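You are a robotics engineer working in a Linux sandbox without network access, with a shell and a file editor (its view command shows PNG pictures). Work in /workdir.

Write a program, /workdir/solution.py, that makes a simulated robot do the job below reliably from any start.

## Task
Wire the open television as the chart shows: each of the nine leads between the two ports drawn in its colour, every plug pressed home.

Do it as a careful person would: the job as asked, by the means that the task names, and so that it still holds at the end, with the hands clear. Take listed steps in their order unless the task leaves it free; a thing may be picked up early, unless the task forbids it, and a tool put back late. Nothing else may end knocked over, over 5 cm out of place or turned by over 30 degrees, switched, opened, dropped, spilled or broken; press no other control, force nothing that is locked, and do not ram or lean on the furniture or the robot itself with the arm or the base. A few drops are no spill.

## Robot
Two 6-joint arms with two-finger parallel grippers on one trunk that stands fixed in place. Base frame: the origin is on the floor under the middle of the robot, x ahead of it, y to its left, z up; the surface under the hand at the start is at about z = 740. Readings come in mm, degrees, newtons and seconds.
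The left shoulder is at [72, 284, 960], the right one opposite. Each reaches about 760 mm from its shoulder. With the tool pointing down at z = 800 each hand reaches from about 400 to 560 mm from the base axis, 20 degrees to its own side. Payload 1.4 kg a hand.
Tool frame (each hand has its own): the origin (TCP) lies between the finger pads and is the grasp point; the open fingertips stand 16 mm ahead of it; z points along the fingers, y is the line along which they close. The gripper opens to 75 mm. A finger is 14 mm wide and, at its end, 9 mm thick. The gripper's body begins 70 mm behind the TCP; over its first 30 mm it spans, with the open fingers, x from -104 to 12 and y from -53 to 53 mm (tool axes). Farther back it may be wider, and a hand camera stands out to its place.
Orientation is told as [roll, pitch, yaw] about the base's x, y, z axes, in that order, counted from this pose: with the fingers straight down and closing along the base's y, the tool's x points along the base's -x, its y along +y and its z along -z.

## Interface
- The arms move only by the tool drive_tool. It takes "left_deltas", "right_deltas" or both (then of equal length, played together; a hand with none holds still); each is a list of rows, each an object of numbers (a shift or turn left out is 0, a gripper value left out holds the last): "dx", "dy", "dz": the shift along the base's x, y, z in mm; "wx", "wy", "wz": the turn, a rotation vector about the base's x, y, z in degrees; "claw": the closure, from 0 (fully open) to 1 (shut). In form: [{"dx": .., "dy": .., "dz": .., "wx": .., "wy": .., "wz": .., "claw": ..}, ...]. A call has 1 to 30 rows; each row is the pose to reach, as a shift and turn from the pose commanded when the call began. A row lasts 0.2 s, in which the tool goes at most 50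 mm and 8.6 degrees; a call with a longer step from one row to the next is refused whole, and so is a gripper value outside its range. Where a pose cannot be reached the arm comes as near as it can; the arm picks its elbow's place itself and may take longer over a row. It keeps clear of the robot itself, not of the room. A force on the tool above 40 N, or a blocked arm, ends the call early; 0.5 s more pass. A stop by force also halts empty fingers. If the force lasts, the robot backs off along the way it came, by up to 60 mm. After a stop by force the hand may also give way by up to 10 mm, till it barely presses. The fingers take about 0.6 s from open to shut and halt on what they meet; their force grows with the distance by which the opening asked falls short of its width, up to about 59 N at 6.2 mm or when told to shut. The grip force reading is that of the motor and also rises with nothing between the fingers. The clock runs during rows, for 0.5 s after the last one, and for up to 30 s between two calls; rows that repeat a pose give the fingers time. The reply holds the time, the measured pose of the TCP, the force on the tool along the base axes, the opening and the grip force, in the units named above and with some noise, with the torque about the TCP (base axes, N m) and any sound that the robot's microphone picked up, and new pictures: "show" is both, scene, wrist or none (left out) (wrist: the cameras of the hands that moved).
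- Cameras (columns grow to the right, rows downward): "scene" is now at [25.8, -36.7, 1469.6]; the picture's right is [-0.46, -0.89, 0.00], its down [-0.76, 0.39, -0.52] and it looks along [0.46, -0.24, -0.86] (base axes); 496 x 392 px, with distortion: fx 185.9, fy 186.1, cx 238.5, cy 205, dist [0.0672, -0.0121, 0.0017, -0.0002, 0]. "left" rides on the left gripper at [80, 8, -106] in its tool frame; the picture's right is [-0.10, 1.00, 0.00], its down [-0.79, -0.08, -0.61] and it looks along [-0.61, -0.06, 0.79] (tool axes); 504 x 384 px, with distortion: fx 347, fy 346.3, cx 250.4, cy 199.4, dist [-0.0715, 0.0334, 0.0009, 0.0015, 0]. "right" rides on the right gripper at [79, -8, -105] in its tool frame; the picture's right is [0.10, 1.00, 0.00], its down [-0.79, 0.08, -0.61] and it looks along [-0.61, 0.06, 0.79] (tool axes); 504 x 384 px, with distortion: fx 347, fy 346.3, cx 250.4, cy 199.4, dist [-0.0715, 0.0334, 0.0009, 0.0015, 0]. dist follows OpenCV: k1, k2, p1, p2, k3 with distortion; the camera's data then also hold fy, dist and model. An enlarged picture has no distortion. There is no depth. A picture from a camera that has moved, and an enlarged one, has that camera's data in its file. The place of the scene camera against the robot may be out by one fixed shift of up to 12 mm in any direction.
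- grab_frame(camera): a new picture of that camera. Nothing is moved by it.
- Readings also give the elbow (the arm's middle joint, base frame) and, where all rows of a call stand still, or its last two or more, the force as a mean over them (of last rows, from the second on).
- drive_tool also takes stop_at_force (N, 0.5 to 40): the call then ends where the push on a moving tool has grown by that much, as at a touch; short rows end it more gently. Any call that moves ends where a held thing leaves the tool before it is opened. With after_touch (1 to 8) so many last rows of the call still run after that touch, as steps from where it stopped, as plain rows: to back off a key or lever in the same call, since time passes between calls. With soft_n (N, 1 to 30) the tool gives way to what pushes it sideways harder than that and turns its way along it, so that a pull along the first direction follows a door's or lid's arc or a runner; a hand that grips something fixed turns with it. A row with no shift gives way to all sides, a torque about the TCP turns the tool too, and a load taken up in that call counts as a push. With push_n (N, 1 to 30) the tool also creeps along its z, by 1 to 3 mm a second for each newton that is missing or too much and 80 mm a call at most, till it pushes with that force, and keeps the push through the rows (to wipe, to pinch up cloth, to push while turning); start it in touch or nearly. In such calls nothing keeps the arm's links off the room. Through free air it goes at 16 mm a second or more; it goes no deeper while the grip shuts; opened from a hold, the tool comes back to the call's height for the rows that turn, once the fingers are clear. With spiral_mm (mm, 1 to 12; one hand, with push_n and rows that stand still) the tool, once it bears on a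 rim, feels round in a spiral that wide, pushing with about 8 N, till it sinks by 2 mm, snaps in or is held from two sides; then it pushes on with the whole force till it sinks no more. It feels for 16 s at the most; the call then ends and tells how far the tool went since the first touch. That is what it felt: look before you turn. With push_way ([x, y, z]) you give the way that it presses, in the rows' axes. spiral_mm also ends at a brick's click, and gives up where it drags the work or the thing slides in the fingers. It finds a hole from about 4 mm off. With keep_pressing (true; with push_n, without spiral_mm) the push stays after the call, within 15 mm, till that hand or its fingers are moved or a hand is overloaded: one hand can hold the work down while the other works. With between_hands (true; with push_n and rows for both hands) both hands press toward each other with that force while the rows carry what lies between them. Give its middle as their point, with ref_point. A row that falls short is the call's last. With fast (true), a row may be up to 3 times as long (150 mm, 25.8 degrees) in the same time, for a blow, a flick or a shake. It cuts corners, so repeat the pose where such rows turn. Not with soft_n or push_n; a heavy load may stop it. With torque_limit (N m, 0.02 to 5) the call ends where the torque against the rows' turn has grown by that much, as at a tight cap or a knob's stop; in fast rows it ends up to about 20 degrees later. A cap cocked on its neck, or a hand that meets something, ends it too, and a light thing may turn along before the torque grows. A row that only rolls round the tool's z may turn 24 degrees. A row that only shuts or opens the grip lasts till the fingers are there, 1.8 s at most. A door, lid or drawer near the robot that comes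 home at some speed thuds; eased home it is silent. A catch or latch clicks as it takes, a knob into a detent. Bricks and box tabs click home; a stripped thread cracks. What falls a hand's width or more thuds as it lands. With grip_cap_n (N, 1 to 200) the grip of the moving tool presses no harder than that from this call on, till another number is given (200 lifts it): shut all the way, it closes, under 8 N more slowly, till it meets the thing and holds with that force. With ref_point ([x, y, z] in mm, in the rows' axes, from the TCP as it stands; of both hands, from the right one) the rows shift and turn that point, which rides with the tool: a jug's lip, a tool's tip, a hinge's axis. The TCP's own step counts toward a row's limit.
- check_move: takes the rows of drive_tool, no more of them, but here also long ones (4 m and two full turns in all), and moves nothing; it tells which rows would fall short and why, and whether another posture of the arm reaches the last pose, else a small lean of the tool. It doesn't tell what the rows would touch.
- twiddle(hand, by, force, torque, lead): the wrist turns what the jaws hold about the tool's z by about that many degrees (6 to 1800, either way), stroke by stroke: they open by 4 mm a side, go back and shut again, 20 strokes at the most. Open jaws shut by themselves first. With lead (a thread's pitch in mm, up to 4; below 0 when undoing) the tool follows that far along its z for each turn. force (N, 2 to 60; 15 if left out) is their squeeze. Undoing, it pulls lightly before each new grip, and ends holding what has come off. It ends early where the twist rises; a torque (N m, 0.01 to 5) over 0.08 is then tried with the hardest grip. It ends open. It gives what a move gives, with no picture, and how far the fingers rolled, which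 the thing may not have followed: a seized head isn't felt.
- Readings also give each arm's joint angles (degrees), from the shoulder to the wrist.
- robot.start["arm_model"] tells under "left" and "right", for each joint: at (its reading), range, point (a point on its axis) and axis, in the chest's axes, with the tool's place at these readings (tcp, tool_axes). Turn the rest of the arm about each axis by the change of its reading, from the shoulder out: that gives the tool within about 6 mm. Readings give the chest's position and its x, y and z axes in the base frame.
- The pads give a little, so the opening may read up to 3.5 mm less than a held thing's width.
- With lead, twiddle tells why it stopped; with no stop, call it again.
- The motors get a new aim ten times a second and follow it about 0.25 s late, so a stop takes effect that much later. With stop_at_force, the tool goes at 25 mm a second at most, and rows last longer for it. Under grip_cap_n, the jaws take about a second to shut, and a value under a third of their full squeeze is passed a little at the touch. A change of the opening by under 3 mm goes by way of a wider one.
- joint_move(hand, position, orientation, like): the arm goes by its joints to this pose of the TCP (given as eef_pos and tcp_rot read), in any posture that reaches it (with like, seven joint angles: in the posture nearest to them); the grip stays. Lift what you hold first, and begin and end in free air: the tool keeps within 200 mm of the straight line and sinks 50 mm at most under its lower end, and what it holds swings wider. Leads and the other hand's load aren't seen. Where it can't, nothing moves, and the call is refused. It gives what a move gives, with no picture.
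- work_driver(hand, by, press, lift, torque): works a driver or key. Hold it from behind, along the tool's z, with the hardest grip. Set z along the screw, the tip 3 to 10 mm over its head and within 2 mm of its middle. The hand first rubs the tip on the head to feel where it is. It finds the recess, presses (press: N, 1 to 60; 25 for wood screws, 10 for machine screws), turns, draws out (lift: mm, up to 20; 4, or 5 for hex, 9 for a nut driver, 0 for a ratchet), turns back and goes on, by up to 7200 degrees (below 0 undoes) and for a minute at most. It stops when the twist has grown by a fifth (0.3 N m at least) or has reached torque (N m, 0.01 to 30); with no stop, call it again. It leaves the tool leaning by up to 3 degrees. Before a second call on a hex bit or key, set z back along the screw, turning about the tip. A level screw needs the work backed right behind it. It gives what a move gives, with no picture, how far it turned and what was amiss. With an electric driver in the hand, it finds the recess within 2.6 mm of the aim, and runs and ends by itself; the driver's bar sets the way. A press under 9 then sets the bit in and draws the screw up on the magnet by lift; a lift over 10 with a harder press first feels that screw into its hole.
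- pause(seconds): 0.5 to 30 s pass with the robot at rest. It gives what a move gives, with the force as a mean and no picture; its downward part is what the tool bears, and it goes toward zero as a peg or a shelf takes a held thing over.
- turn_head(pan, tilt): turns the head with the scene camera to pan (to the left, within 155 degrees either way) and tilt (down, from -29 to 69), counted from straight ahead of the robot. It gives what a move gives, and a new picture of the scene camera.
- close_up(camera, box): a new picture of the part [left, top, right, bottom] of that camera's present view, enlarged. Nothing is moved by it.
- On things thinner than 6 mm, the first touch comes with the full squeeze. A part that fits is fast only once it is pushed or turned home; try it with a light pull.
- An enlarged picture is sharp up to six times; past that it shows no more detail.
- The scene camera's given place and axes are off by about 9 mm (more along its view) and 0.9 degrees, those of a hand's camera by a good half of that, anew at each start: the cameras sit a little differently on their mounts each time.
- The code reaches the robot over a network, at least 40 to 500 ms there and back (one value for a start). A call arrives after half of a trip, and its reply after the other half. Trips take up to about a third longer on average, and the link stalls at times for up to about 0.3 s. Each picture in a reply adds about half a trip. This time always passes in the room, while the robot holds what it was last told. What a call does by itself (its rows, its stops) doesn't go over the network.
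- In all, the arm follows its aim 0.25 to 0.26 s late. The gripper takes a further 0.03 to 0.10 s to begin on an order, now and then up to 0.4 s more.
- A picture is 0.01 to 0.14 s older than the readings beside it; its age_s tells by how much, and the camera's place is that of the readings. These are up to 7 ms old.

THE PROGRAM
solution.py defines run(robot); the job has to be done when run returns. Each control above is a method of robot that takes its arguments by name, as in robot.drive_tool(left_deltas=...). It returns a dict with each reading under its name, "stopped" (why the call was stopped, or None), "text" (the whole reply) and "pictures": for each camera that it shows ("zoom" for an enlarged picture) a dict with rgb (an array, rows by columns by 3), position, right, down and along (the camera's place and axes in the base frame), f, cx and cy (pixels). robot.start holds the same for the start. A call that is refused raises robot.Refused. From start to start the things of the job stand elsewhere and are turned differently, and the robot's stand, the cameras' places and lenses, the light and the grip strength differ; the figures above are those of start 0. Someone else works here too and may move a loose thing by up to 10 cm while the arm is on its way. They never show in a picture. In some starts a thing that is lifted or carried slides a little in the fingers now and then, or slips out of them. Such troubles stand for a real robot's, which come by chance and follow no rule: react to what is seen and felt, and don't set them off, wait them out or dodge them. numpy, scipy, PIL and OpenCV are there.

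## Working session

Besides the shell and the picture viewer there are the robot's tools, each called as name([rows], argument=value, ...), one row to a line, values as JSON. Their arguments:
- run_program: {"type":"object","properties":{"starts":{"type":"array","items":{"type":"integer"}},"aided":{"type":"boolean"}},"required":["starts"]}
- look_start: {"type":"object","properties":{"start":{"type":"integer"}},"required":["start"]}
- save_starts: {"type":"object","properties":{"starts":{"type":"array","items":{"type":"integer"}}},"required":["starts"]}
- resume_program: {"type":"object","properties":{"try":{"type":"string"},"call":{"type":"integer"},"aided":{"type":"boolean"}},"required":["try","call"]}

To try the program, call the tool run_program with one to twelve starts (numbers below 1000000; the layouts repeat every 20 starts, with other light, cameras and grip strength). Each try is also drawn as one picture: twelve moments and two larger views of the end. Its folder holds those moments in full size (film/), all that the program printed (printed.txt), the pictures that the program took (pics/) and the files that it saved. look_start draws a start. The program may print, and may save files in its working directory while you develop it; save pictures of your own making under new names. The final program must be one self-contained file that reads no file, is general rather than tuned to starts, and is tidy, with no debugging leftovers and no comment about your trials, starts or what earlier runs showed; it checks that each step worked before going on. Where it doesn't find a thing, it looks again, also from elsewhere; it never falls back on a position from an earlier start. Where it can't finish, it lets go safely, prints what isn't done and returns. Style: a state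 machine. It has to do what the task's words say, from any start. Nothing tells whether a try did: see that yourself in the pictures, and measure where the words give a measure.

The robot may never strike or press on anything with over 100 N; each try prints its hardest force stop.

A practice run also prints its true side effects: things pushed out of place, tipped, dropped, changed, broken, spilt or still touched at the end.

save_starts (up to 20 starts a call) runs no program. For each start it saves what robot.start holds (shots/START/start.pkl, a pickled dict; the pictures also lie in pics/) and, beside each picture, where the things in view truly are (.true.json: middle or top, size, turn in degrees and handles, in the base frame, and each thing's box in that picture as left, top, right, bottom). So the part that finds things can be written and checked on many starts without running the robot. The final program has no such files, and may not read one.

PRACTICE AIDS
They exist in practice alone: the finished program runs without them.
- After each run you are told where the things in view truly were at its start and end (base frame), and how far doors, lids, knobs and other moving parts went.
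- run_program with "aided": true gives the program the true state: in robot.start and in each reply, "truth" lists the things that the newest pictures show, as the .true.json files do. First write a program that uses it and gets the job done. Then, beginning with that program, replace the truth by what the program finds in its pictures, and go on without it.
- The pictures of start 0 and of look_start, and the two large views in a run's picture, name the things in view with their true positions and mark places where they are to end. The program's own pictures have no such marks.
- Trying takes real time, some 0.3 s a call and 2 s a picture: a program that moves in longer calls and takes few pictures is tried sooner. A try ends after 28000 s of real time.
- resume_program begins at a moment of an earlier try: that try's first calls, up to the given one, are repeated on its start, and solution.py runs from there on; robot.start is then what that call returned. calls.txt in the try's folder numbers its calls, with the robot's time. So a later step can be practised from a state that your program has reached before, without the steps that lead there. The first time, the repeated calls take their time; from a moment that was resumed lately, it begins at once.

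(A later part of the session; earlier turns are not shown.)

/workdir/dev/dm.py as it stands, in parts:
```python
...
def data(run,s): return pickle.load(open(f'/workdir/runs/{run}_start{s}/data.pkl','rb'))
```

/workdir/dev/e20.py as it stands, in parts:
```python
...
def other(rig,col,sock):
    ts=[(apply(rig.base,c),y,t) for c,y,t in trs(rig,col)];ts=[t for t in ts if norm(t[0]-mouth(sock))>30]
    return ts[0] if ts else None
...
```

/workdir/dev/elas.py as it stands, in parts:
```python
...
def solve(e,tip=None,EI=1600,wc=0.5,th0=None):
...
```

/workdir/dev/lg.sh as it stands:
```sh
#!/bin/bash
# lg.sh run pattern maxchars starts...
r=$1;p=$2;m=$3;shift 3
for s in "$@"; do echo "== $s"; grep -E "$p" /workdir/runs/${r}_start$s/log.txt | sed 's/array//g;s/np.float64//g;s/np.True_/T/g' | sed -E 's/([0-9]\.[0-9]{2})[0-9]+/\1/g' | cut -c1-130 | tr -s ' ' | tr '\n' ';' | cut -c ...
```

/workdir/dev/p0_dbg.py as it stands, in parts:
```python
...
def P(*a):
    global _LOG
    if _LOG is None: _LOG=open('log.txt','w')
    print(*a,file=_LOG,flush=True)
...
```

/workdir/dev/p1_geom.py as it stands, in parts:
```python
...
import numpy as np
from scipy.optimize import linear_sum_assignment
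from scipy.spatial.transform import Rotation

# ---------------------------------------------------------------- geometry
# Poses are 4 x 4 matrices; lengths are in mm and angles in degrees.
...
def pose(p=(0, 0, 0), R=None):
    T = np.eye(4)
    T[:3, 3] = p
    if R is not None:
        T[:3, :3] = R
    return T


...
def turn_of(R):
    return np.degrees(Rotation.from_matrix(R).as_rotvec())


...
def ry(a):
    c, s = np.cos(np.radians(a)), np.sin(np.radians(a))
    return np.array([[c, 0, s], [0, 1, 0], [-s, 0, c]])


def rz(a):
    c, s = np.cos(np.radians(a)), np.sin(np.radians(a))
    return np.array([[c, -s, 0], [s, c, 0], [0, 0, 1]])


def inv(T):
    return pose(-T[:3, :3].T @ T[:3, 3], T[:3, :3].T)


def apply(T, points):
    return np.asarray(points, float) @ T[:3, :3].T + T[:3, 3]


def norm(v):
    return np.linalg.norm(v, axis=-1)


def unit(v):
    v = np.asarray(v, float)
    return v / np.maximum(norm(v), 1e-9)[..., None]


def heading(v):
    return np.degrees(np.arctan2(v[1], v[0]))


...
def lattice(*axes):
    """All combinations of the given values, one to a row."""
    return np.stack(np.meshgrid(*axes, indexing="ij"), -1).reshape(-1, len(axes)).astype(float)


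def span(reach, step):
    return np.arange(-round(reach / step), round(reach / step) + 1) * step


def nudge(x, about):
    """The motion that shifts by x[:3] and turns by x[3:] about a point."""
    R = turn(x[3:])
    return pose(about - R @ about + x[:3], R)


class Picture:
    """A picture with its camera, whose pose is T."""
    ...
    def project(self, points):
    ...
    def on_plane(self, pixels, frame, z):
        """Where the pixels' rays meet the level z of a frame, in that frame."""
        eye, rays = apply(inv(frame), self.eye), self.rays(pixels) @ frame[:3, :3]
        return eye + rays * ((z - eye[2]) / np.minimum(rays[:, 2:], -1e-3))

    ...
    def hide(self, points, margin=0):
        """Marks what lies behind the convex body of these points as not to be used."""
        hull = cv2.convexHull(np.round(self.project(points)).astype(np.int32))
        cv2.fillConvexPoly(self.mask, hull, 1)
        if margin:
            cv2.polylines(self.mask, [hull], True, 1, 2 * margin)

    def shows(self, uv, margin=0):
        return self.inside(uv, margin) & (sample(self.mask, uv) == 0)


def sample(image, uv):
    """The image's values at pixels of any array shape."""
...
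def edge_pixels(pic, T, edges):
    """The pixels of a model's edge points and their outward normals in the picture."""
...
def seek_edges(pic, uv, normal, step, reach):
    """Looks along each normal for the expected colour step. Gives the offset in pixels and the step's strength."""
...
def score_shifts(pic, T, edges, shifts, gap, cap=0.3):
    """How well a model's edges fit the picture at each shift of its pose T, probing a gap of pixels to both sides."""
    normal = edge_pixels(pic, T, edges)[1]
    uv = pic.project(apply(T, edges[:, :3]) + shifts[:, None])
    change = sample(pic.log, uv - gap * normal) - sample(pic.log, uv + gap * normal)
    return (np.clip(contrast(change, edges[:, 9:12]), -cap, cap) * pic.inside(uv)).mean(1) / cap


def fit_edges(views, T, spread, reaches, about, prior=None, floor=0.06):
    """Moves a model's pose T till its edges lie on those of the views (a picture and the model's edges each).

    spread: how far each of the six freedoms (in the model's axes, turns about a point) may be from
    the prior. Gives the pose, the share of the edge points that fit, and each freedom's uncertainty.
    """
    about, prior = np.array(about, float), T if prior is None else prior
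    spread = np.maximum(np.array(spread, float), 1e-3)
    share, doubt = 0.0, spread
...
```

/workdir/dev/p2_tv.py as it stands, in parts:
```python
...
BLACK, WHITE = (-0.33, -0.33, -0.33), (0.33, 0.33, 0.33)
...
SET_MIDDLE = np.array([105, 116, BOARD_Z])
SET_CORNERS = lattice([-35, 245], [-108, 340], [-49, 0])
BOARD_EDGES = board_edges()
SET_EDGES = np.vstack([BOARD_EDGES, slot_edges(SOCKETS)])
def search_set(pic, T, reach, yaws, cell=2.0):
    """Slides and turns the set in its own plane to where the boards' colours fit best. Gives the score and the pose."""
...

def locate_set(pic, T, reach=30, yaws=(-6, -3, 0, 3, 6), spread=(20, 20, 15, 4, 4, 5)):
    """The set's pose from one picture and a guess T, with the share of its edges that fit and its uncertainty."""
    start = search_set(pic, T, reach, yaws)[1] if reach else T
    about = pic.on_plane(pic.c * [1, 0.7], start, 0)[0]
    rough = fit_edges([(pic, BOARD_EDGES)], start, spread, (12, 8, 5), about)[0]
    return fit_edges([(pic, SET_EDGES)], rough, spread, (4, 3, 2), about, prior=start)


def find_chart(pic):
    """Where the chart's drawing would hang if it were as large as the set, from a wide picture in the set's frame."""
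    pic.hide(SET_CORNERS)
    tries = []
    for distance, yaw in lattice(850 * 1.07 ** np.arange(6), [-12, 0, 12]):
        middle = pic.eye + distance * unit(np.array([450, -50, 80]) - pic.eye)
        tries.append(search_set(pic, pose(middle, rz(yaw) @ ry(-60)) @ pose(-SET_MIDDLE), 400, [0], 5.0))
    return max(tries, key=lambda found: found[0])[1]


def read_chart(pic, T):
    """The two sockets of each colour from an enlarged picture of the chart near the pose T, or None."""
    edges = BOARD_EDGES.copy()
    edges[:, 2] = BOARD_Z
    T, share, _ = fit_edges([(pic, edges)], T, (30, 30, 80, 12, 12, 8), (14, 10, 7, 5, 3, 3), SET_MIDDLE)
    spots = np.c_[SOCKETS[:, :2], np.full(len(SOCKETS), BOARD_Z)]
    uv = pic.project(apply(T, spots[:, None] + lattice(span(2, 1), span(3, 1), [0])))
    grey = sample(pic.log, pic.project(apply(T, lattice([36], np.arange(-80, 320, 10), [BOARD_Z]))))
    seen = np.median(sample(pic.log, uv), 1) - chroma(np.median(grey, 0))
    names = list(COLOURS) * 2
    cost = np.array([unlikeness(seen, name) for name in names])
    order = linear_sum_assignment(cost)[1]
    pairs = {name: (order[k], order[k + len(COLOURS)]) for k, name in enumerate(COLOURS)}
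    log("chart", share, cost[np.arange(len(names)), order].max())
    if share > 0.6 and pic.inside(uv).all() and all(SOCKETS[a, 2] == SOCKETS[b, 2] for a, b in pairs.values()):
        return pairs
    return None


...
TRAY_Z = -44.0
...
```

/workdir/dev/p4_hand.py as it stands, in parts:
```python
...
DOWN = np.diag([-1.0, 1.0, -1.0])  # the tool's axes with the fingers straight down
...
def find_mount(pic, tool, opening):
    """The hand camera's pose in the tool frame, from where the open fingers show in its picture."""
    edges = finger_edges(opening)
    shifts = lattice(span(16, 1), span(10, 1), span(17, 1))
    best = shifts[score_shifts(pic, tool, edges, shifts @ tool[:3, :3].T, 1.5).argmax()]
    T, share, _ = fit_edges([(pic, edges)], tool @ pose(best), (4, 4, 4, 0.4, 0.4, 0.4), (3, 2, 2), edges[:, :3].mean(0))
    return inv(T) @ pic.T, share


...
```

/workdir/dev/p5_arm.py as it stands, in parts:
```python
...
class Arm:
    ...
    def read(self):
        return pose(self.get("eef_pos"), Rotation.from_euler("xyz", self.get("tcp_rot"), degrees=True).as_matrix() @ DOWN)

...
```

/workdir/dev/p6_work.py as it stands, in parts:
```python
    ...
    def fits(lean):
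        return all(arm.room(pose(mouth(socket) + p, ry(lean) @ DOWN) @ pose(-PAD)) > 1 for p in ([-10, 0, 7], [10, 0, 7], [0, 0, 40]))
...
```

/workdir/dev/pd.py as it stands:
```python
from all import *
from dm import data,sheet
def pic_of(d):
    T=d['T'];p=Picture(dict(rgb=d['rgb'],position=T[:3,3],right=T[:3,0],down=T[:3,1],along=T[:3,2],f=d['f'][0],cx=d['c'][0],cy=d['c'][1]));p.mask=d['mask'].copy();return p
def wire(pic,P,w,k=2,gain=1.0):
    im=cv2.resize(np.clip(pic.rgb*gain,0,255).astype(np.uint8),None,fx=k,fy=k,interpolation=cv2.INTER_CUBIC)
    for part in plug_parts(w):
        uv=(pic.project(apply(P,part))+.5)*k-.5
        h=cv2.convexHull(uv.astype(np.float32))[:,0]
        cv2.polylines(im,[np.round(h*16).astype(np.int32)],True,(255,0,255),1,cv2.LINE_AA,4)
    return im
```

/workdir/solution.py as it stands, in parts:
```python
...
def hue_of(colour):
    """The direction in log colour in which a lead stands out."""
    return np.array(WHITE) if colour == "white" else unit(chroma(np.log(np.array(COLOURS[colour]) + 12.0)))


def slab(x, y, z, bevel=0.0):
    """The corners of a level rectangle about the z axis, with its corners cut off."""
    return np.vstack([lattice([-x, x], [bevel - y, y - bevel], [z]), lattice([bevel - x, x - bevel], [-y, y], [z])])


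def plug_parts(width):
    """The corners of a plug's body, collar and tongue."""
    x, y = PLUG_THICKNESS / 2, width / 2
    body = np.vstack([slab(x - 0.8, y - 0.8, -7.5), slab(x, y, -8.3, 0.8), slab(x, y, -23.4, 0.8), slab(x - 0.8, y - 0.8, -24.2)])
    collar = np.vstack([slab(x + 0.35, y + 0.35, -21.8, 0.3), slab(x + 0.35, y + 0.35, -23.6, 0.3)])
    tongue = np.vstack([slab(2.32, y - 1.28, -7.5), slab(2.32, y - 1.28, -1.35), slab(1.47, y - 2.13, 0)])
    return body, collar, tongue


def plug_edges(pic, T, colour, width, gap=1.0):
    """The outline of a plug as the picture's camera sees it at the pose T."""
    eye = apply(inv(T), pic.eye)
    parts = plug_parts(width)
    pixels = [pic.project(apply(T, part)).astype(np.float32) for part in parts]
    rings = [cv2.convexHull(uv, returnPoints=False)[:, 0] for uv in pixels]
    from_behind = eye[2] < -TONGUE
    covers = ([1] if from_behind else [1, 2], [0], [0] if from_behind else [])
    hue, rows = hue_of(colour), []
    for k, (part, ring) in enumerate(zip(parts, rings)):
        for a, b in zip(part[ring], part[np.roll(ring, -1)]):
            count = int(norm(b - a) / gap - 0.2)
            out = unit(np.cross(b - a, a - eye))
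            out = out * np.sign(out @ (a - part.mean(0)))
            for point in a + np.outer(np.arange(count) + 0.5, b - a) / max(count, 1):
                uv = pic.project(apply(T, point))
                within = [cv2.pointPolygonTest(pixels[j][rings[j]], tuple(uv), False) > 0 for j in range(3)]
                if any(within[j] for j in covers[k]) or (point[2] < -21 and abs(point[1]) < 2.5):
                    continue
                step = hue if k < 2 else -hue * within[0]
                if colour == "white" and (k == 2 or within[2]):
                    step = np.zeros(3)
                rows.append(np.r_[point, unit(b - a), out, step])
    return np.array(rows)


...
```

View /workdir/dev/a.png

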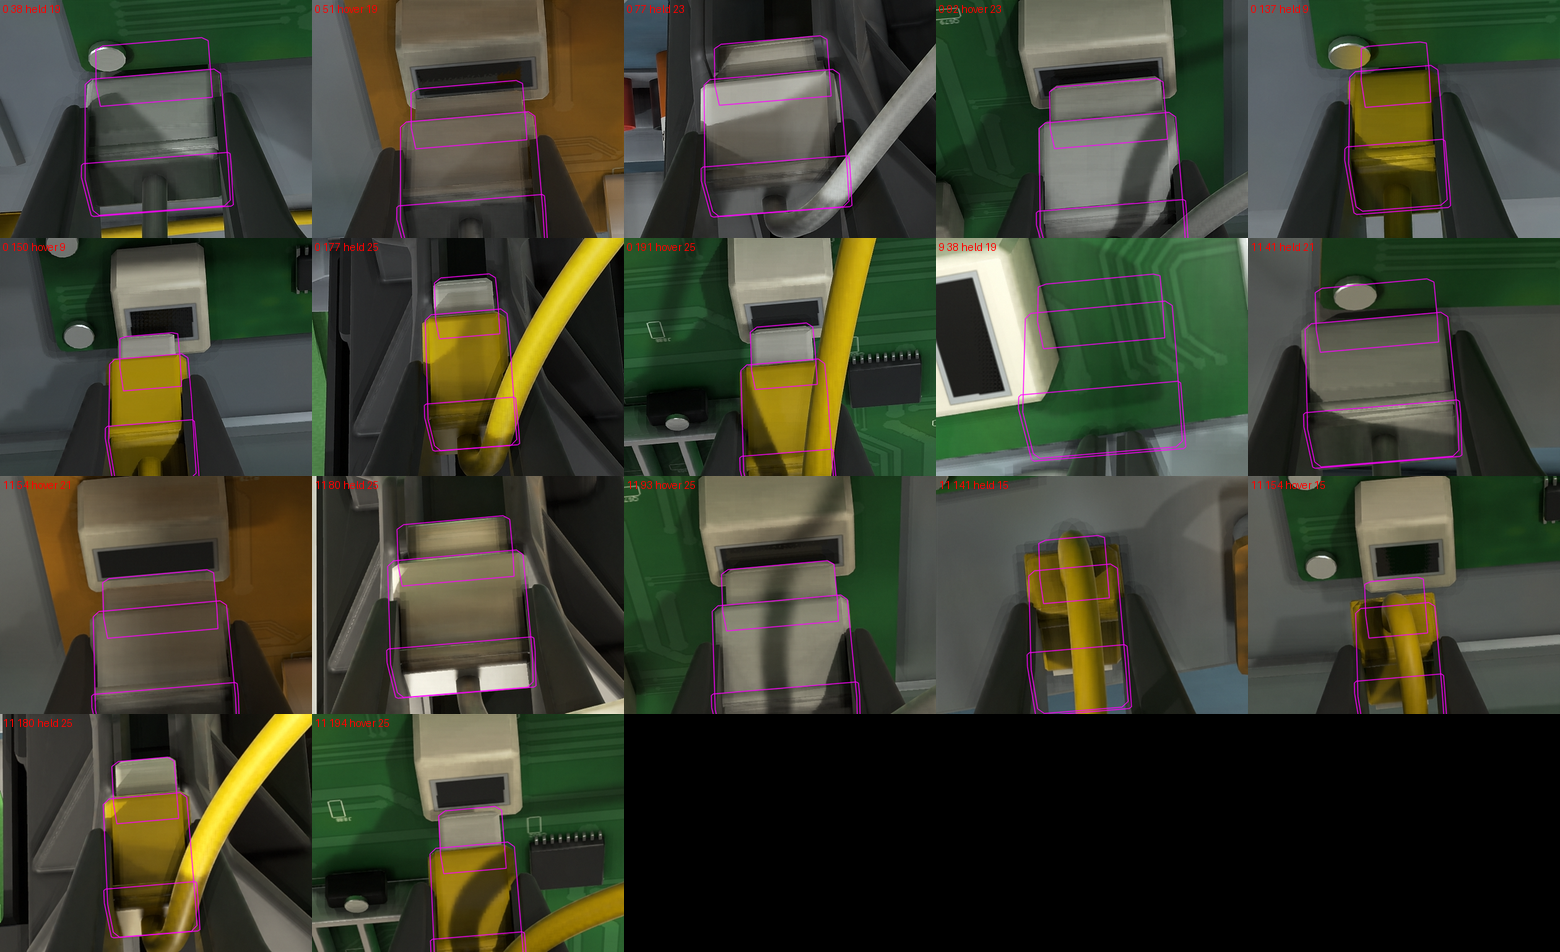

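```bash
cd /workdir/dev; cat > t.py <<'E'
from elas import *
for e,D,h in [(35,155,35),(35,165,35),(35,170,35),(35,175,35),(35,180,35),(35,185,35),(25,175,35),(20,175,50),(30,170,50),(30,165,65),(20,165,80),(20,160,80),(15,150,110),(15,140,120),(20,135,110),(30,148,65),(15,110,150),(15,70,180),(15,53,195),(0,150,120),(0,160,100),(10,170,80)]:
    tip=np.array([D,-h],float);th,p,E0=solve(e,tip)
    fx=(solve(e,tip+[.5,0],th0=th)[2]-E0)/.5;fz=(solve(e,tip+[0,.5],th0=th)[2]-E0)/.5
    print(e,D,h,'tilt %.0f apex %.0f at %.0f  fx %.2f fz %.2f mu %.2f'%(90+np.degrees(th[-1]),p[:,1].max()+h,D-p[p[:,1].argmax(),0],fx,fz,fx/fz))
for e in (0,15,30):
    th,p,_=solve(e);print('free',e,p[-1].round(),'tilt',(90+np.degrees(th[-1])).round())
E
python t.py; ./lg.sh 037 'dangle|standing|take stand|TAKEN' 1500 0 11
```

```text
35 155 35 tilt 11 apex 87 at 60  fx -0.56 fz 1.45 mu -0.39
35 165 35 tilt 19 apex 84 at 78  fx -0.60 fz 1.41 mu -0.42
35 170 35 tilt 24 apex 82 at 83  fx -0.62 fz 1.40 mu -0.44
35 175 35 tilt 28 apex 80 at 87  fx -0.64 fz 1.38 mu -0.46
35 180 35 tilt 33 apex 78 at 91  fx -0.66 fz 1.37 mu -0.48
35 185 35 tilt 38 apex 75 at 95  fx -0.68 fz 1.35 mu -0.51
25 175 35 tilt 24 apex 78 at 75  fx -0.68 fz 1.43 mu -0.47
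20 175 50 tilt 22 apex 84 at 81  fx -0.64 fz 1.48 mu -0.44
30 170 50 tilt 21 apex 87 at 78  fx -0.59 fz 1.44 mu -0.41
30 165 65 tilt 17 apex 95 at 81  fx -0.52 fz 1.47 mu -0.35
20 165 80 tilt 15 apex 100 at 87  fx -0.51 fz 1.52 mu -0.33
20 160 80 tilt 10 apex 101 at 82  fx -0.48 fz 1.54 mu -0.31
15 150 110 tilt 7 apex 118 at 100  fx -0.37 fz 1.55 mu -0.24
15 140 120 tilt 2 apex 126 at 100  fx -0.31 fz 1.53 mu -0.20
20 135 110 tilt -4 apex 121 at 76  fx -0.29 fz 1.53 mu -0.19
30 148 65 tilt 2 apex 99 at 65  fx -0.44 fz 1.52 mu -0.29
15 110 150 tilt -7 apex 153 at 90  fx -0.15 fz 1.41 mu -0.11
15 70 180 tilt -11 apex 181 at 60  fx -0.07 fz 1.07 mu -0.06
15 53 195 tilt -5 apex 196 at 43  fx -0.06 fz 0.56 mu -0.11
0 150 120 tilt 5 apex 120 at 130  fx -0.39 fz 1.63 mu -0.24
0 160 100 tilt 8 apex 104 at 89  fx -0.48 fz 1.64 mu -0.30
10 170 80 tilt 16 apex 95 at 91  fx -0.56 fz 1.57 mu -0.36
free 0 [  48. -207.] tilt 1.0
free 15 [  54. -200.] tilt 1.0
free 30 [  60. -193.] tilt 1.0
== 0
dangle [([50, -57, 16], -174.0, 1), ([51, -124, 200], -178.0, 73)] rear [ 72. -123.7 201.2];standing [([51, -51, -7], -174.0, 8), ([50, -140, 161], -178.0, 73)] rear [ 72.2 -140.9 162.4];standing [([52, -48, -7], -174.0, 10), ([46, -208, 14], -179.0, 54)] rear [ 72.1 -211.1 18.3];take stand 50 moved [ -3.8 -6.8 -1.2 -0.2 -18.2 -0.2] 0.72 [0.5 0.1 1. 0.5 0.5 0.8] [([52, -48, -7], -174.0, 10), ([46, -208,;take stand 20 moved [ 2.1 -1.5 -1.9 3.2 4.2 1.3] 0.44 [1.2 0.1 1. 0.6 0.7 1. ] [([52, -48, -7], -174.0, 10), ([46, -208, 14], ;take stand 8 moved [0.2 0.5 2. 0.7 5.3 0.9] 0.48 [0.5 0.1 0.4 0.5 0.6 0.9] [([52, -48, -7], -174.0, 10), ([46, -208, 14], -179.0,;TAKEN stand 16.8 18.0 H [ 5.7 -1. 27.3 1.2 19.2 -1.9] [([50, -48, -7], -179.0, 10), ([46, -208, 14], -179.0, 54)];TAKEN hand 16.7 18.0 H [ 8.9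 1.7 29.1 0.1 22.9 -1.6] [([127, 194, 8], -163.0, 80), ([159, 107, 93], -149.0, 24)];dangle [([49, -53, 8], -173.0, 1), ([54, -123, 192], -177.0, 74)] rear [ 71.7 -123.6 200.9];standing [([51, -48, -7], -174.0, 17), ([52, -139, 151], -177.0, 75)] rear [ 71.7 -140.3 160.3];standing [([51, -48, -7], -176.0, 13), ([48, -205, 7], -177.0, 55)] rear [ 71.6 -210.2 17.6];take stand 50 moved [ -6.1 -8.3 4. -0.3 -15.7 -3.9] 0.83 [0.5 0.2 1.7 0.6 0.9 1. ] [([51, -48, -7], -176.0, 12), ([48, -206,;take stand 20 moved [-2.8 1.2 -3.9 1.4 -5.7 0.3] 0.85 [0.3 0.1 0.5 0.3 0.8 0.6] [([51, -48, -7], -176.0, 12), ([48, -206, 7], -;take stand 8 moved [-1. -1.2 -0.2 0.5 0.1 -0.2] 0.81 [0.4 0. 0.4 0.2 0.9 0.

== 11
dangle [([70, -69, 13], -173.0, 1), ([78, -133, 198], -180.0, 75)] rear [ 70.9 -123. 200.5];standing [([70, -63, -7], -173.0, 10), ([80, -150, 162], -180.0, 75)] rear [ 73.4 -139.7 164.9];standing [([70, -61, -7], -174.0, 11), ([79, -220, 7], -180.0, 56)] rear [ 72.2 -210.2 17.6];take stand 50 moved [ -4. -8.6 -0.6 -1.3 -16.6 -1. ] 0.65 [0.7 0.2 1.4 0.8 0.5 0.7] [([70, -61, -7], -174.0, 10), ([80, -221,;take stand 20 moved [-3.6 -1.8 2.5 3.3 2.3 -2.9] 0.46 [0.8 0.1 0.7 0.7 1.4 0.9] [([70, -61, -7], -174.0, 10), ([80, -221, 6], 1;take stand 8 moved [-0.7 -0.1 -0.1 -3.2 1.5 -3.9] 0.52 [0.6 0.1 0.5 0.4 1. 0.7] [([70, -61, -7], -174.0, 10), ([80, -221, 6], 18;TAKEN stand 16.5 18.0 H [ 3.5 1.6 31.9 1.2 20.7 1.3] [([68, -61, -7], -173.0, 10), ([80, -221, 6], 180.0, 56)];TAKEN hand 16.6 18.0 H [ 8.1 0.4 29. -0.1 24.6 -0.3] [([120, 176, 8], -100.0, 37), ([149, 97, 92], -165.0, 35)];dangle [([64, -68, 8], -168.0, 1), ([78, -134, 193], -179.0, 75)] rear [ 71.4 -123.9 200.6];standing [([64, -62, -7], -169.0, 18), ([78, -148, 156], -179.0, 75)] rear [ 71.5 -138.8 163.6];standing [([64, -61, -7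], -169.0, 13), ([76, -219, 2], -179.0, 56)] rear [ 69.6 -211.2 16. ];take stand 50 moved [-12.8 -0.1 -0.2 -1.8 -7.9 3. ] 0.51 [1.3 0.1 1.9 0.6 1.6 1.7] [([77, -80, -13], 166.0, 69), ([76, -220,;take stand 20 moved [-5.4 -0.4 0.6 -2.1 2.5 3. ] 0.57 [1. 0.1 0.9 0.3 1.3 0.8] [([77, -80, -13], 166.0, 69), ([77, -220, 2], -;take stand 8 moved [-2.1 0.4 0.7 -0.5 0.2 -3.9] 0.52 [1.1 0.1 1.1 0.4 1.1 0.9] [
```

```bash
cd /workdir/dev; mkdir -p old3; cp p[0-8]_*.py ecommon.py etools.py e26.py old3/
python - <<'E'
import re
s=open('p1_geom.py').read()
s=s.replace("from scipy.optimize import linear_sum_assignment\n","from scipy.optimize import linear_sum_assignment\nfrom scipy.sparse import coo_matrix\nfrom scipy.sparse.csgraph import dijkstra\n")
a=s.index('def fit_edges');s=s[:a]+'''def leeway(shifts, turns, ray=None, depth=0.0):
    """How far a pose may be from its guess, as a covariance; along a ray, if one is given, only by the depth."""
    spread = np.diag(np.r_[shifts, turns] ** 2.0)
    if ray is not None:
        along = np.outer(ray, ray)
        spread[:3, :3] = (np.eye(3) - along) @ spread[:3, :3] @ (np.eye(3) - along) + depth ** 2 * along
    return spread + 1e-6 * np.eye(6)


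def fit_edges(pics, edges, T, spread, reaches, about, prior=None, floor=0.06):
    """Moves a model's pose T till its edges lie on those of the pictures. Gives the pose and the share that fits.

    spread: the leeway from the prior, in the model's axes and with turns about a point.
    """
    about, prior = np.array(about, float), T if prior is None else prior
    pull, share = np.linalg.inv(spread), 0.0
    for reach in reaches:
        rows = []
        for pic in pics:
            uv, normal = edge_pixels(pic, T, edges)
            use = pic.shows(uv, 3)
            if use.any():
                uv, normal, part = uv[use], normal[use], edges[use]
                moved = [pic.project(apply(T @ nudge(d, about), part[:, :3])) for d in 0.05 * np.eye(6)]
                slopes = [((m - uv) * normal).sum(1) / 0.05 for m in moved]
                rows += list(np.column_stack([*seek_edges(pic, uv, normal, part[:, 9:12], reach), *slopes]))
        if len(rows) < 6:
            return T, 0.0
        miss, strength, J = np.split(np.array(rows), [1, 2], axis=1)
        miss, weight = miss[:, 0], np.clip(strength[:, 0] / floor - 1, 0, 1)
        away = inv(prior) @ T
        away = np.r_[apply(away, about) - about, turn_of(away[:3, :3])]
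        x, noise = np.zeros(6), max(reach / 2.5, 1.0)
        for scale in (2.0, 1.4, 1.0, 0.7, 0.5, 0.5):
            w = weight / (1 + ((miss - J @ x) / (scale * noise)) ** 2) ** 2 / noise ** 2
            x = np.linalg.solve(J.T @ (J * w[:, None]) + pull, J.T @ (w * miss) - pull @ away)
        T = T @ nudge(x, about)
        share = float((weight * (abs(miss - J @ x) < 1.5 * noise)).mean())
    return T, share
'''
open('p1_geom.py','w').write(s)
s=open('p2_tv.py').read()
a=s.index('def locate_set');b=s.index('def find_chart')
s=s[:a]+'''def locate_set(pic, T, reach, spread):
    """The set's pose from one picture and a guess T, with the share of its edges that fit."""
    start = search_set(pic, T, reach, span(6, 3))[1] if reach else T
    about = pic.on_plane(pic.c * [1, 0.7], start, 0)[0]
    rough = fit_edges([pic], BOARD_EDGES, start, spread, (12, 8, 5), about)[0]
    return fit_edges([pic], SET_EDGES, rough, spread, (4, 3, 2), about, prior=start)


def find_set(pic):
    """The set's pose in the base frame from a wide picture of the table, with the share of its edges that fit."""
    tries = [search_set(pic, pose([300, 200 * k, 789], rz(45 * k)), 300, span(20, 5), 5.0) for k in (-1, 0, 1)]
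    return locate_set(pic, max(tries, key=lambda found: found[0])[1], 0, leeway((20, 20, 4), (1, 1, 5)))


'''+s[b:]
s=s.replace("T, share, _ = fit_edges([(pic, edges)], T, (30, 30, 80, 12, 12, 8), (14, 10, 7, 5, 3, 3), SET_MIDDLE)","T, share = fit_edges([pic], edges, T, leeway((30, 30, 80), (12, 12, 8)), (14, 10, 7, 5, 3, 3), SET_MIDDLE)")
open('p2_tv.py','w').write(s)
s=open('p4_hand.py').read()
s=s.replace("T, share, _ = fit_edges([(pic, edges)], tool @ pose(best), (4, 4, 4, 0.4, 0.4, 0.4), (3, 2, 2), edges[:, :3].mean(0))","T, share = fit_edges([pic], edges, tool @ pose(best), leeway((4, 4, 4), (0.4, 0.4, 0.4)), (3, 2, 2), edges[:, :3].mean(0))")
open('p4_hand.py','w').write(s)
E
cat > p3_plug.py <<'E'


# ---------------------------------------------------------------- leads and their plugs
# A plug's frame: the origin at the tip of its tongue, z the way it goes in, y along its width.

TONGUE, PLUG_LENGTH, PLUG_THICKNESS, CABLE = 7.5, 24.2, 9.0, 202.0
BODY = np.array([0, 0, -16.0])  # the middle of a plug's body
COLOURS = {
    "yellow": (230, 200, 33), "blue": (52, 91, 197), "brown": (118, 68, 46),
    "green": (50, 155, 66), "white": (232, 230, 222), "pink": (229, 113, 159),
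    "purple": (127, 61, 177), "red": (204, 49, 42), "orange": (233, 116, 33),
}
CELL = 1.5  # the size of a cell in the maps on which leads are sought


def chroma(log):
    return log - np.mean(log, axis=-1, keepdims=True)


def hue_of(colour):
    """The direction in log colour in which a lead stands out."""
    return np.array(WHITE) if colour == "white" else unit(chroma(np.log(np.array(COLOURS[colour]) + 12.0)))


def unlikeness(log, colour):
    """How far log colours are from a lead's colour, in light, shade or glare."""
    least = np.inf
    for gain, glare in lattice(0.8 ** np.arange(-1, 6), [0, 25, 55]):
        shade = np.log(np.minimum(gain * (np.array(COLOURS[colour]) + glare), 255) + 12).astype(np.float32)
        least = np.minimum(least, norm(log - shade) + 0.08 * abs(np.log(gain / 0.8)) + glare * (1.5 - gain) / 500)
    return least


def likeness(log, colour):
    """How much each point of a log colour image looks like a lead of this colour, from 0 to 1."""
    if colour == "white":
        light = np.uint8(np.clip(40 * log.mean(-1), 0, 255))
        brighter = (light.astype(np.float32) - cv2.medianBlur(light, 41)) / 40
        return np.float32(np.clip(brighter / 0.16 - 0.3, 0, 1) * np.clip(2 - norm(chroma(log)) / 0.15, 0, 1))
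    own = unlikeness(log, colour)
    rival = np.min([unlikeness(log, other) for other in COLOURS if other != colour], 0)
    return np.float32(np.clip(0.5 + (rival - own) / 0.25, 0, 1) * np.clip((0.75 - own) / 0.3, 0, 1))


def plug_pose(tip, yaw, tilt):
    """A plug's pose. At a tilt of 0 it points down, at -90 along the heading yaw."""
    return pose(tip, rz(yaw) @ ry(tilt) @ DOWN)


def spot_plugs(like, grid, width, count):
    """The likeliest plugs on a map of likeness, whose cells lie at the grid's points: score and pose."""
    u, v = np.meshgrid(span(39, CELL), span(39, CELL), indexing="ij")

    def mean_over(part):
        return cv2.filter2D(like, -1, np.float32(part / part.sum()), borderType=cv2.BORDER_CONSTANT)

    yaws, scores = np.arange(0, 360, 10), []
    for yaw in yaws:
        along, across, _ = np.tensordot(rz(-yaw), [u, v, 0 * u], 1)
        body = mean_over((abs(along) < 8) & (abs(across) < width / 2))
        cable = mean_over((along < -13) & (along > -36) & (abs(across) < 2))
        beside = (along < 10) & (along > -36) & (abs(abs(across) - np.where(along > -12, width / 2 + 7, 8)) < 2.5)
        around = mean_over(beside | (abs(along - 22) < 3) & (abs(across) < width / 2 + 3))
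        scores.append(np.minimum(body, 0.45 + cable) + 0.3 * np.minimum(cable, body) - 1.5 * around)
    best, turned, found = np.max(scores, 0), np.argmax(scores, 0), []
    for _ in range(count):
        at = np.unravel_index(best.argmax(), best.shape)
        found.append((best[at], plug_pose(grid[at], yaws[turned[at]], -90) @ pose(-BODY)))
        best[norm(grid - grid[at]) < 25] = -1
    return found


def cheapest_ways(cost, ends):
    """The cells on the cheapest way over a map from each of these cells to each earlier one."""
    index = np.arange(cost.size).reshape(cost.shape)
    links = [(index[1:], index[:-1], 1), (index[:, 1:], index[:, :-1], 1),
             (index[1:, 1:], index[:-1, :-1], 1.41), (index[1:, :-1], index[:-1, 1:], 1.41)]
    a, b, length = np.hstack([[one.ravel(), other.ravel(), np.full(one.size, step)] for one, other, step in links])
    a, b = a.astype(int), b.astype(int)
    graph = coo_matrix((length * (cost.flat[a] + cost.flat[b]), (a, b)), (cost.size, cost.size)).tocsr()
    before = dijkstra(graph, False, ends, return_predecessors=True)[1]
    for i in range(len(ends)):
        for j in range(i):
            way = [ends[j]]
            while way[-1] != ends[i]:
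                way.append(before[i, way[-1]])
            yield i, j, np.array(way)


def find_lead(pic, colour, width, middle, reach):
    """The lead of a colour that lies on the level of a point, within reach of it: a score and its two plugs' poses."""
    offsets = span(reach, CELL)
    points = middle + lattice(offsets, offsets, [0])
    grid = points.reshape(len(offsets), len(offsets), 3)
    uv = pic.project(grid)
    like = likeness(sample(pic.log, uv), colour) * pic.shows(uv)
    scores, plugs = zip(*spot_plugs(like, grid, width, 8))
    ends = [norm(points - apply(plug, [0, 0, -PLUG_LENGTH])).argmin() for plug in plugs]
    best = -np.inf, None
    for i, j, way in cheapest_ways(1.25 - like, ends):
        length = norm(np.diff(points[np.r_[way[::8], way[-1]]], axis=0)).sum()
        score = (scores[i] + scores[j]) / 2 + like.flat[way].mean() - abs(length - CABLE) / 60
        if score > best[0]:
            best = score, (plugs[i], plugs[j])
    return best


def slab(x, y, z, bevel=0.0):
    """The corners of a level rectangle about the z axis, with its corners cut off."""
    return np.vstack([lattice([-x, x], [bevel - y, y - bevel], [z]), lattice([bevel - x, x - bevel], [-y, y], [z])])


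def plug_parts(width):
    """The corners of a plug's body, collar and tongue."""
    x, y = PLUG_THICKNESS / 2, width / 2
    body = np.vstack([slab(x - 0.8, y - 0.8, -7.5), slab(x, y, -8.3, 0.8), slab(x, y, -23.4, 0.8), slab(x - 0.8, y - 0.8, -24.2)])
    collar = np.vstack([slab(x + 0.35, y + 0.35, -21.2, 0.3), slab(x + 0.35, y + 0.35, -23.0, 0.3)])
    tongue = np.vstack([slab(2.32, y - 1.28, -7.5), slab(2.32, y - 1.28, -1.35), slab(1.47, y - 2.13, 0)])
    return body, collar, tongue


def plug_edges(pic, T, colour, width, gap=1.0):
    """The outline of a plug as the picture's camera sees it at the pose T."""
    eye = apply(inv(T), pic.eye)
    parts = plug_parts(width)
    pixels = [pic.project(apply(T, part)).astype(np.float32) for part in parts]
    rings = [cv2.convexHull(uv, returnPoints=False)[:, 0] for uv in pixels]
    from_behind = eye[2] < -TONGUE
    covers = ([1] if from_behind else [1, 2], [0], [0] if from_behind else [])
    hue, rows = hue_of(colour), []
    for k, (part, ring) in enumerate(zip(parts, rings)):
        for a, b in zip(part[ring], part[np.roll(ring, -1)]):
            count = int(norm(b - a) / gap - 0.2)
            out = unit(np.cross(b - a, a - eye))
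            out = out * np.sign(out @ (a - part.mean(0)))
            for point in a + np.outer(np.arange(count) + 0.5, b - a) / max(count, 1):
                uv = pic.project(apply(T, point))
                within = [cv2.pointPolygonTest(pixels[j][rings[j]], tuple(uv), False) > 0 for j in range(3)]
                if any(within[j] for j in covers[k]) or (point[2] < -20 and abs(point[1]) < 2.5):
                    continue
                step = hue if k < 2 else -hue * within[0]
                if colour == "white" and (k == 2 or within[2]):
                    step = np.zeros(3)
                rows.append(np.r_[point, unit(b - a), out, step])
    return np.array(rows)


def fit_plug(pics, guesses, shifts, colour, width, spread):
    """Tries each pose at each shift in pictures from one place, and refines the best. Gives the pose and its fit (0 to 1)."""
    scale = pics[0].f[0] / norm(guesses[0][:3, 3] - pics[0].eye)
    ranked = []
    for T in guesses:
        edges = plug_edges(pics[0], T, colour, width, 1.5)
        edges = edges[pics[0].shows(pics[0].project(apply(T, edges[:, :3]))) | (edges[:, 2] > -TONGUE)]
        score = sum(score_shifts(pic, T, edges, shifts, max(0.8 * scale, 1.2)) for pic in pics)
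        ranked.append((score.max(), pose(shifts[score.argmax()]) @ T))
    ranked.sort(key=lambda item: -item[0])
    best = guesses[0], 0.0
    for _, start in ranked[:3]:
        T = start
        for reach in (1.2, 0.7, 0.35):
            edges = plug_edges(pics[0], T, colour, width)
            T, share = fit_edges(pics, edges, T, spread, [max(round(reach * scale), 2)] * 2, BODY, start, 0.04)
        if share > best[1]:
            best = T, share
    return best
E
cat > t.py <<'E'
from pd import *
import time
W=dict(yellow=11,green=11,pink=11,red=11,brown=14,purple=14,orange=14,blue=18,white=18)
ORDER='yellow blue brown green white pink purple red orange'.split()
def log(*a): pass
import all as A;A.log=log
for s in (22,23,24,25,27,29,32,33,21,26):
    D=data('040',s);t0=time.time()
    T,sh=find_set(Picture(D['wide']));z=Picture(D['tray']);z.T=inv(T)@z.T;z.hide(SET_CORNERS)
    wide=Picture(D['wide']);wide.T=inv(T)@wide.T;C=find_chart(wide);ch=Picture(D['chart']);ch.T=inv(T)@ch.T;pairs=read_chart(ch,C)
    out=[]
    for k,c in enumerate(ORDER):
        sc,pl=find_lead(z,c,W[c],np.array([110,-330,TRAY_Z+5]),270)
        a,b=sorted(pl,key=lambda P:P[0,3]);out.append(f"{c[:3]} {sc:.1f} {a[0,3]:.0f},{b[0,3]:.0f},{b[1,3]:.0f},{heading(b[:3,2]):.0f}")
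    print(s,round(sh,2),pairs is not None,round(time.time()-t0),'|'.join(out))
E
python t.py
```

```text
22 0.72 True 29 yel 1.6 -54,196,-225,-10|blu 2.2 -60,189,-259,-10|bro 2.2 -66,183,-294,-10|gre 2.1 -72,180,-330,-10|whi 1.6 -110,-94,-280,-140|pin 2.2 -83,166,-399,-10|pur 2.2 -87,160,-433,-10|red 2.2 -93,156,-469,-10|ora 2.1 -99,150,-504,-10
23 0.66 True 30 yel 1.9 -3,250,-192,0|blu 2.1 1,252,-228,0|bro 2.2 3,255,-264,0|gre 2.2 7,260,-298,0|whi 2.0 10,264,-334,0|pin 2.1 13,267,-369,0|pur 2.0 16,270,-405,0|red 2.1 19,273,-441,0|ora 2.1 22,276,-476,0
24 0.86 True 27 yel 1.9 -11,243,-180,0|blu 2.2 -12,240,-214,0|bro 2.2 -14,238,-249,0|gre 2.2 -16,236,-285,0|whi 1.9 -17,241,-328,-10|pin 2.2 -18,232,-356,0|pur 2.2 -20,231,-392,0|red 2.1 -22,232,-433,-10|ora 2.1 -23,231,-469,-10
25 0.69 True 30 yel 1.7 -35,210,-219,-10|blu 2.2 -42,201,-252,-10|bro 2.2 -48,195,-286,-10|gre 2.2 -54,189,-321,-10|whi 1.9 -63,187,-357,-10|pin 2.3 -69,175,-388,-10|pur 2.2 -75,169,-423,-10|red 2.1 -83,163,-457,-10|ora 2.1 -89,154,-490,-10
27 0.76 True 28 yel 2.1 -54,190,-193,-10|blu 2.2 -62,184,-228,-10|bro 2.2 -68,180,-262,-10|gre 2.2 -74,172,-295,-10|whi 1.9 -80,171,-333,-10|pin 2.2 -88,159,-364,-10|pur 2.2 -93,153,-399,-10|red 2.1 -100,147,-433,-10|ora 2.1 -106,139,-466,-10
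29 0.65 True 27 yel 1.5 1,254,-158,0|blu 2.2 -0,250,-192,0|bro 1.8 -2,252,-226,0|gre 2.2 -2,246,-261,0|whi 1.9 -4,248,-298,0|pin 2.2 -5,246,-332,0|pur 2.2 -5,244,-368,0|red 1.9 -6,246,-402,0|ora 1.3 -12,246,-444,-10
32 0.67 True 25 yel 1.9 -16,237,-174,-10|blu 2.1 -18,234,-210,-10|bro 2.0 -22,232,-244,-10|gre 2.1 -23,229,-280,-10|whi 2.0 -26,228,-315,-10|pin 2.2 -29,222,-349,-10|pur 2.2 -32,220,-385,-10|red 2.1 -35,217,-420,-10|ora 2.1 -38,216,-456,-10
33 0.65 True 24 yel 1.8 30,274,-144,10|blu 2.2 34,279,-179,10|bro 2.1 40,283,-213,10|gre 2.2 45,291,-246,10|whi 2.0 51,298,-288,0|pin 2.2 54,298,-315,10|pur 2.2 60,303,-350,10|red 2.0 64,309,-384,10|ora 1.7 69,315,-419,10
21 0.49 True 27 yel 1.9 -47,206,-180,0|blu 2.2 -47,204,-214,0|bro 2.2 -47,204,-249,0|gre 2.2 -47,204,-285,0|whi 1.9 -47,212,-321,0|pin 2.2 -47,206,-356,0|pur 2.2 -47,204,-390,0|red 1.9 -47,207,-426,0|ora 1.4 -50,207,-460,0
26 0.62 True 24 yel 2.0 -47,201,-162,0|blu 2.2 -48,201,-196,0|bro 2.2 -48,200,-231,0|gre 2.2 -50,200,-266,0|whi 2.0 -50,202,-300,0|pin 2.2 -52,198,-334,0|pur 2.2 -52,196,-369,0|red 1.9 -54,196,-404,0|ora 1.7 -50,198,-438,0
```

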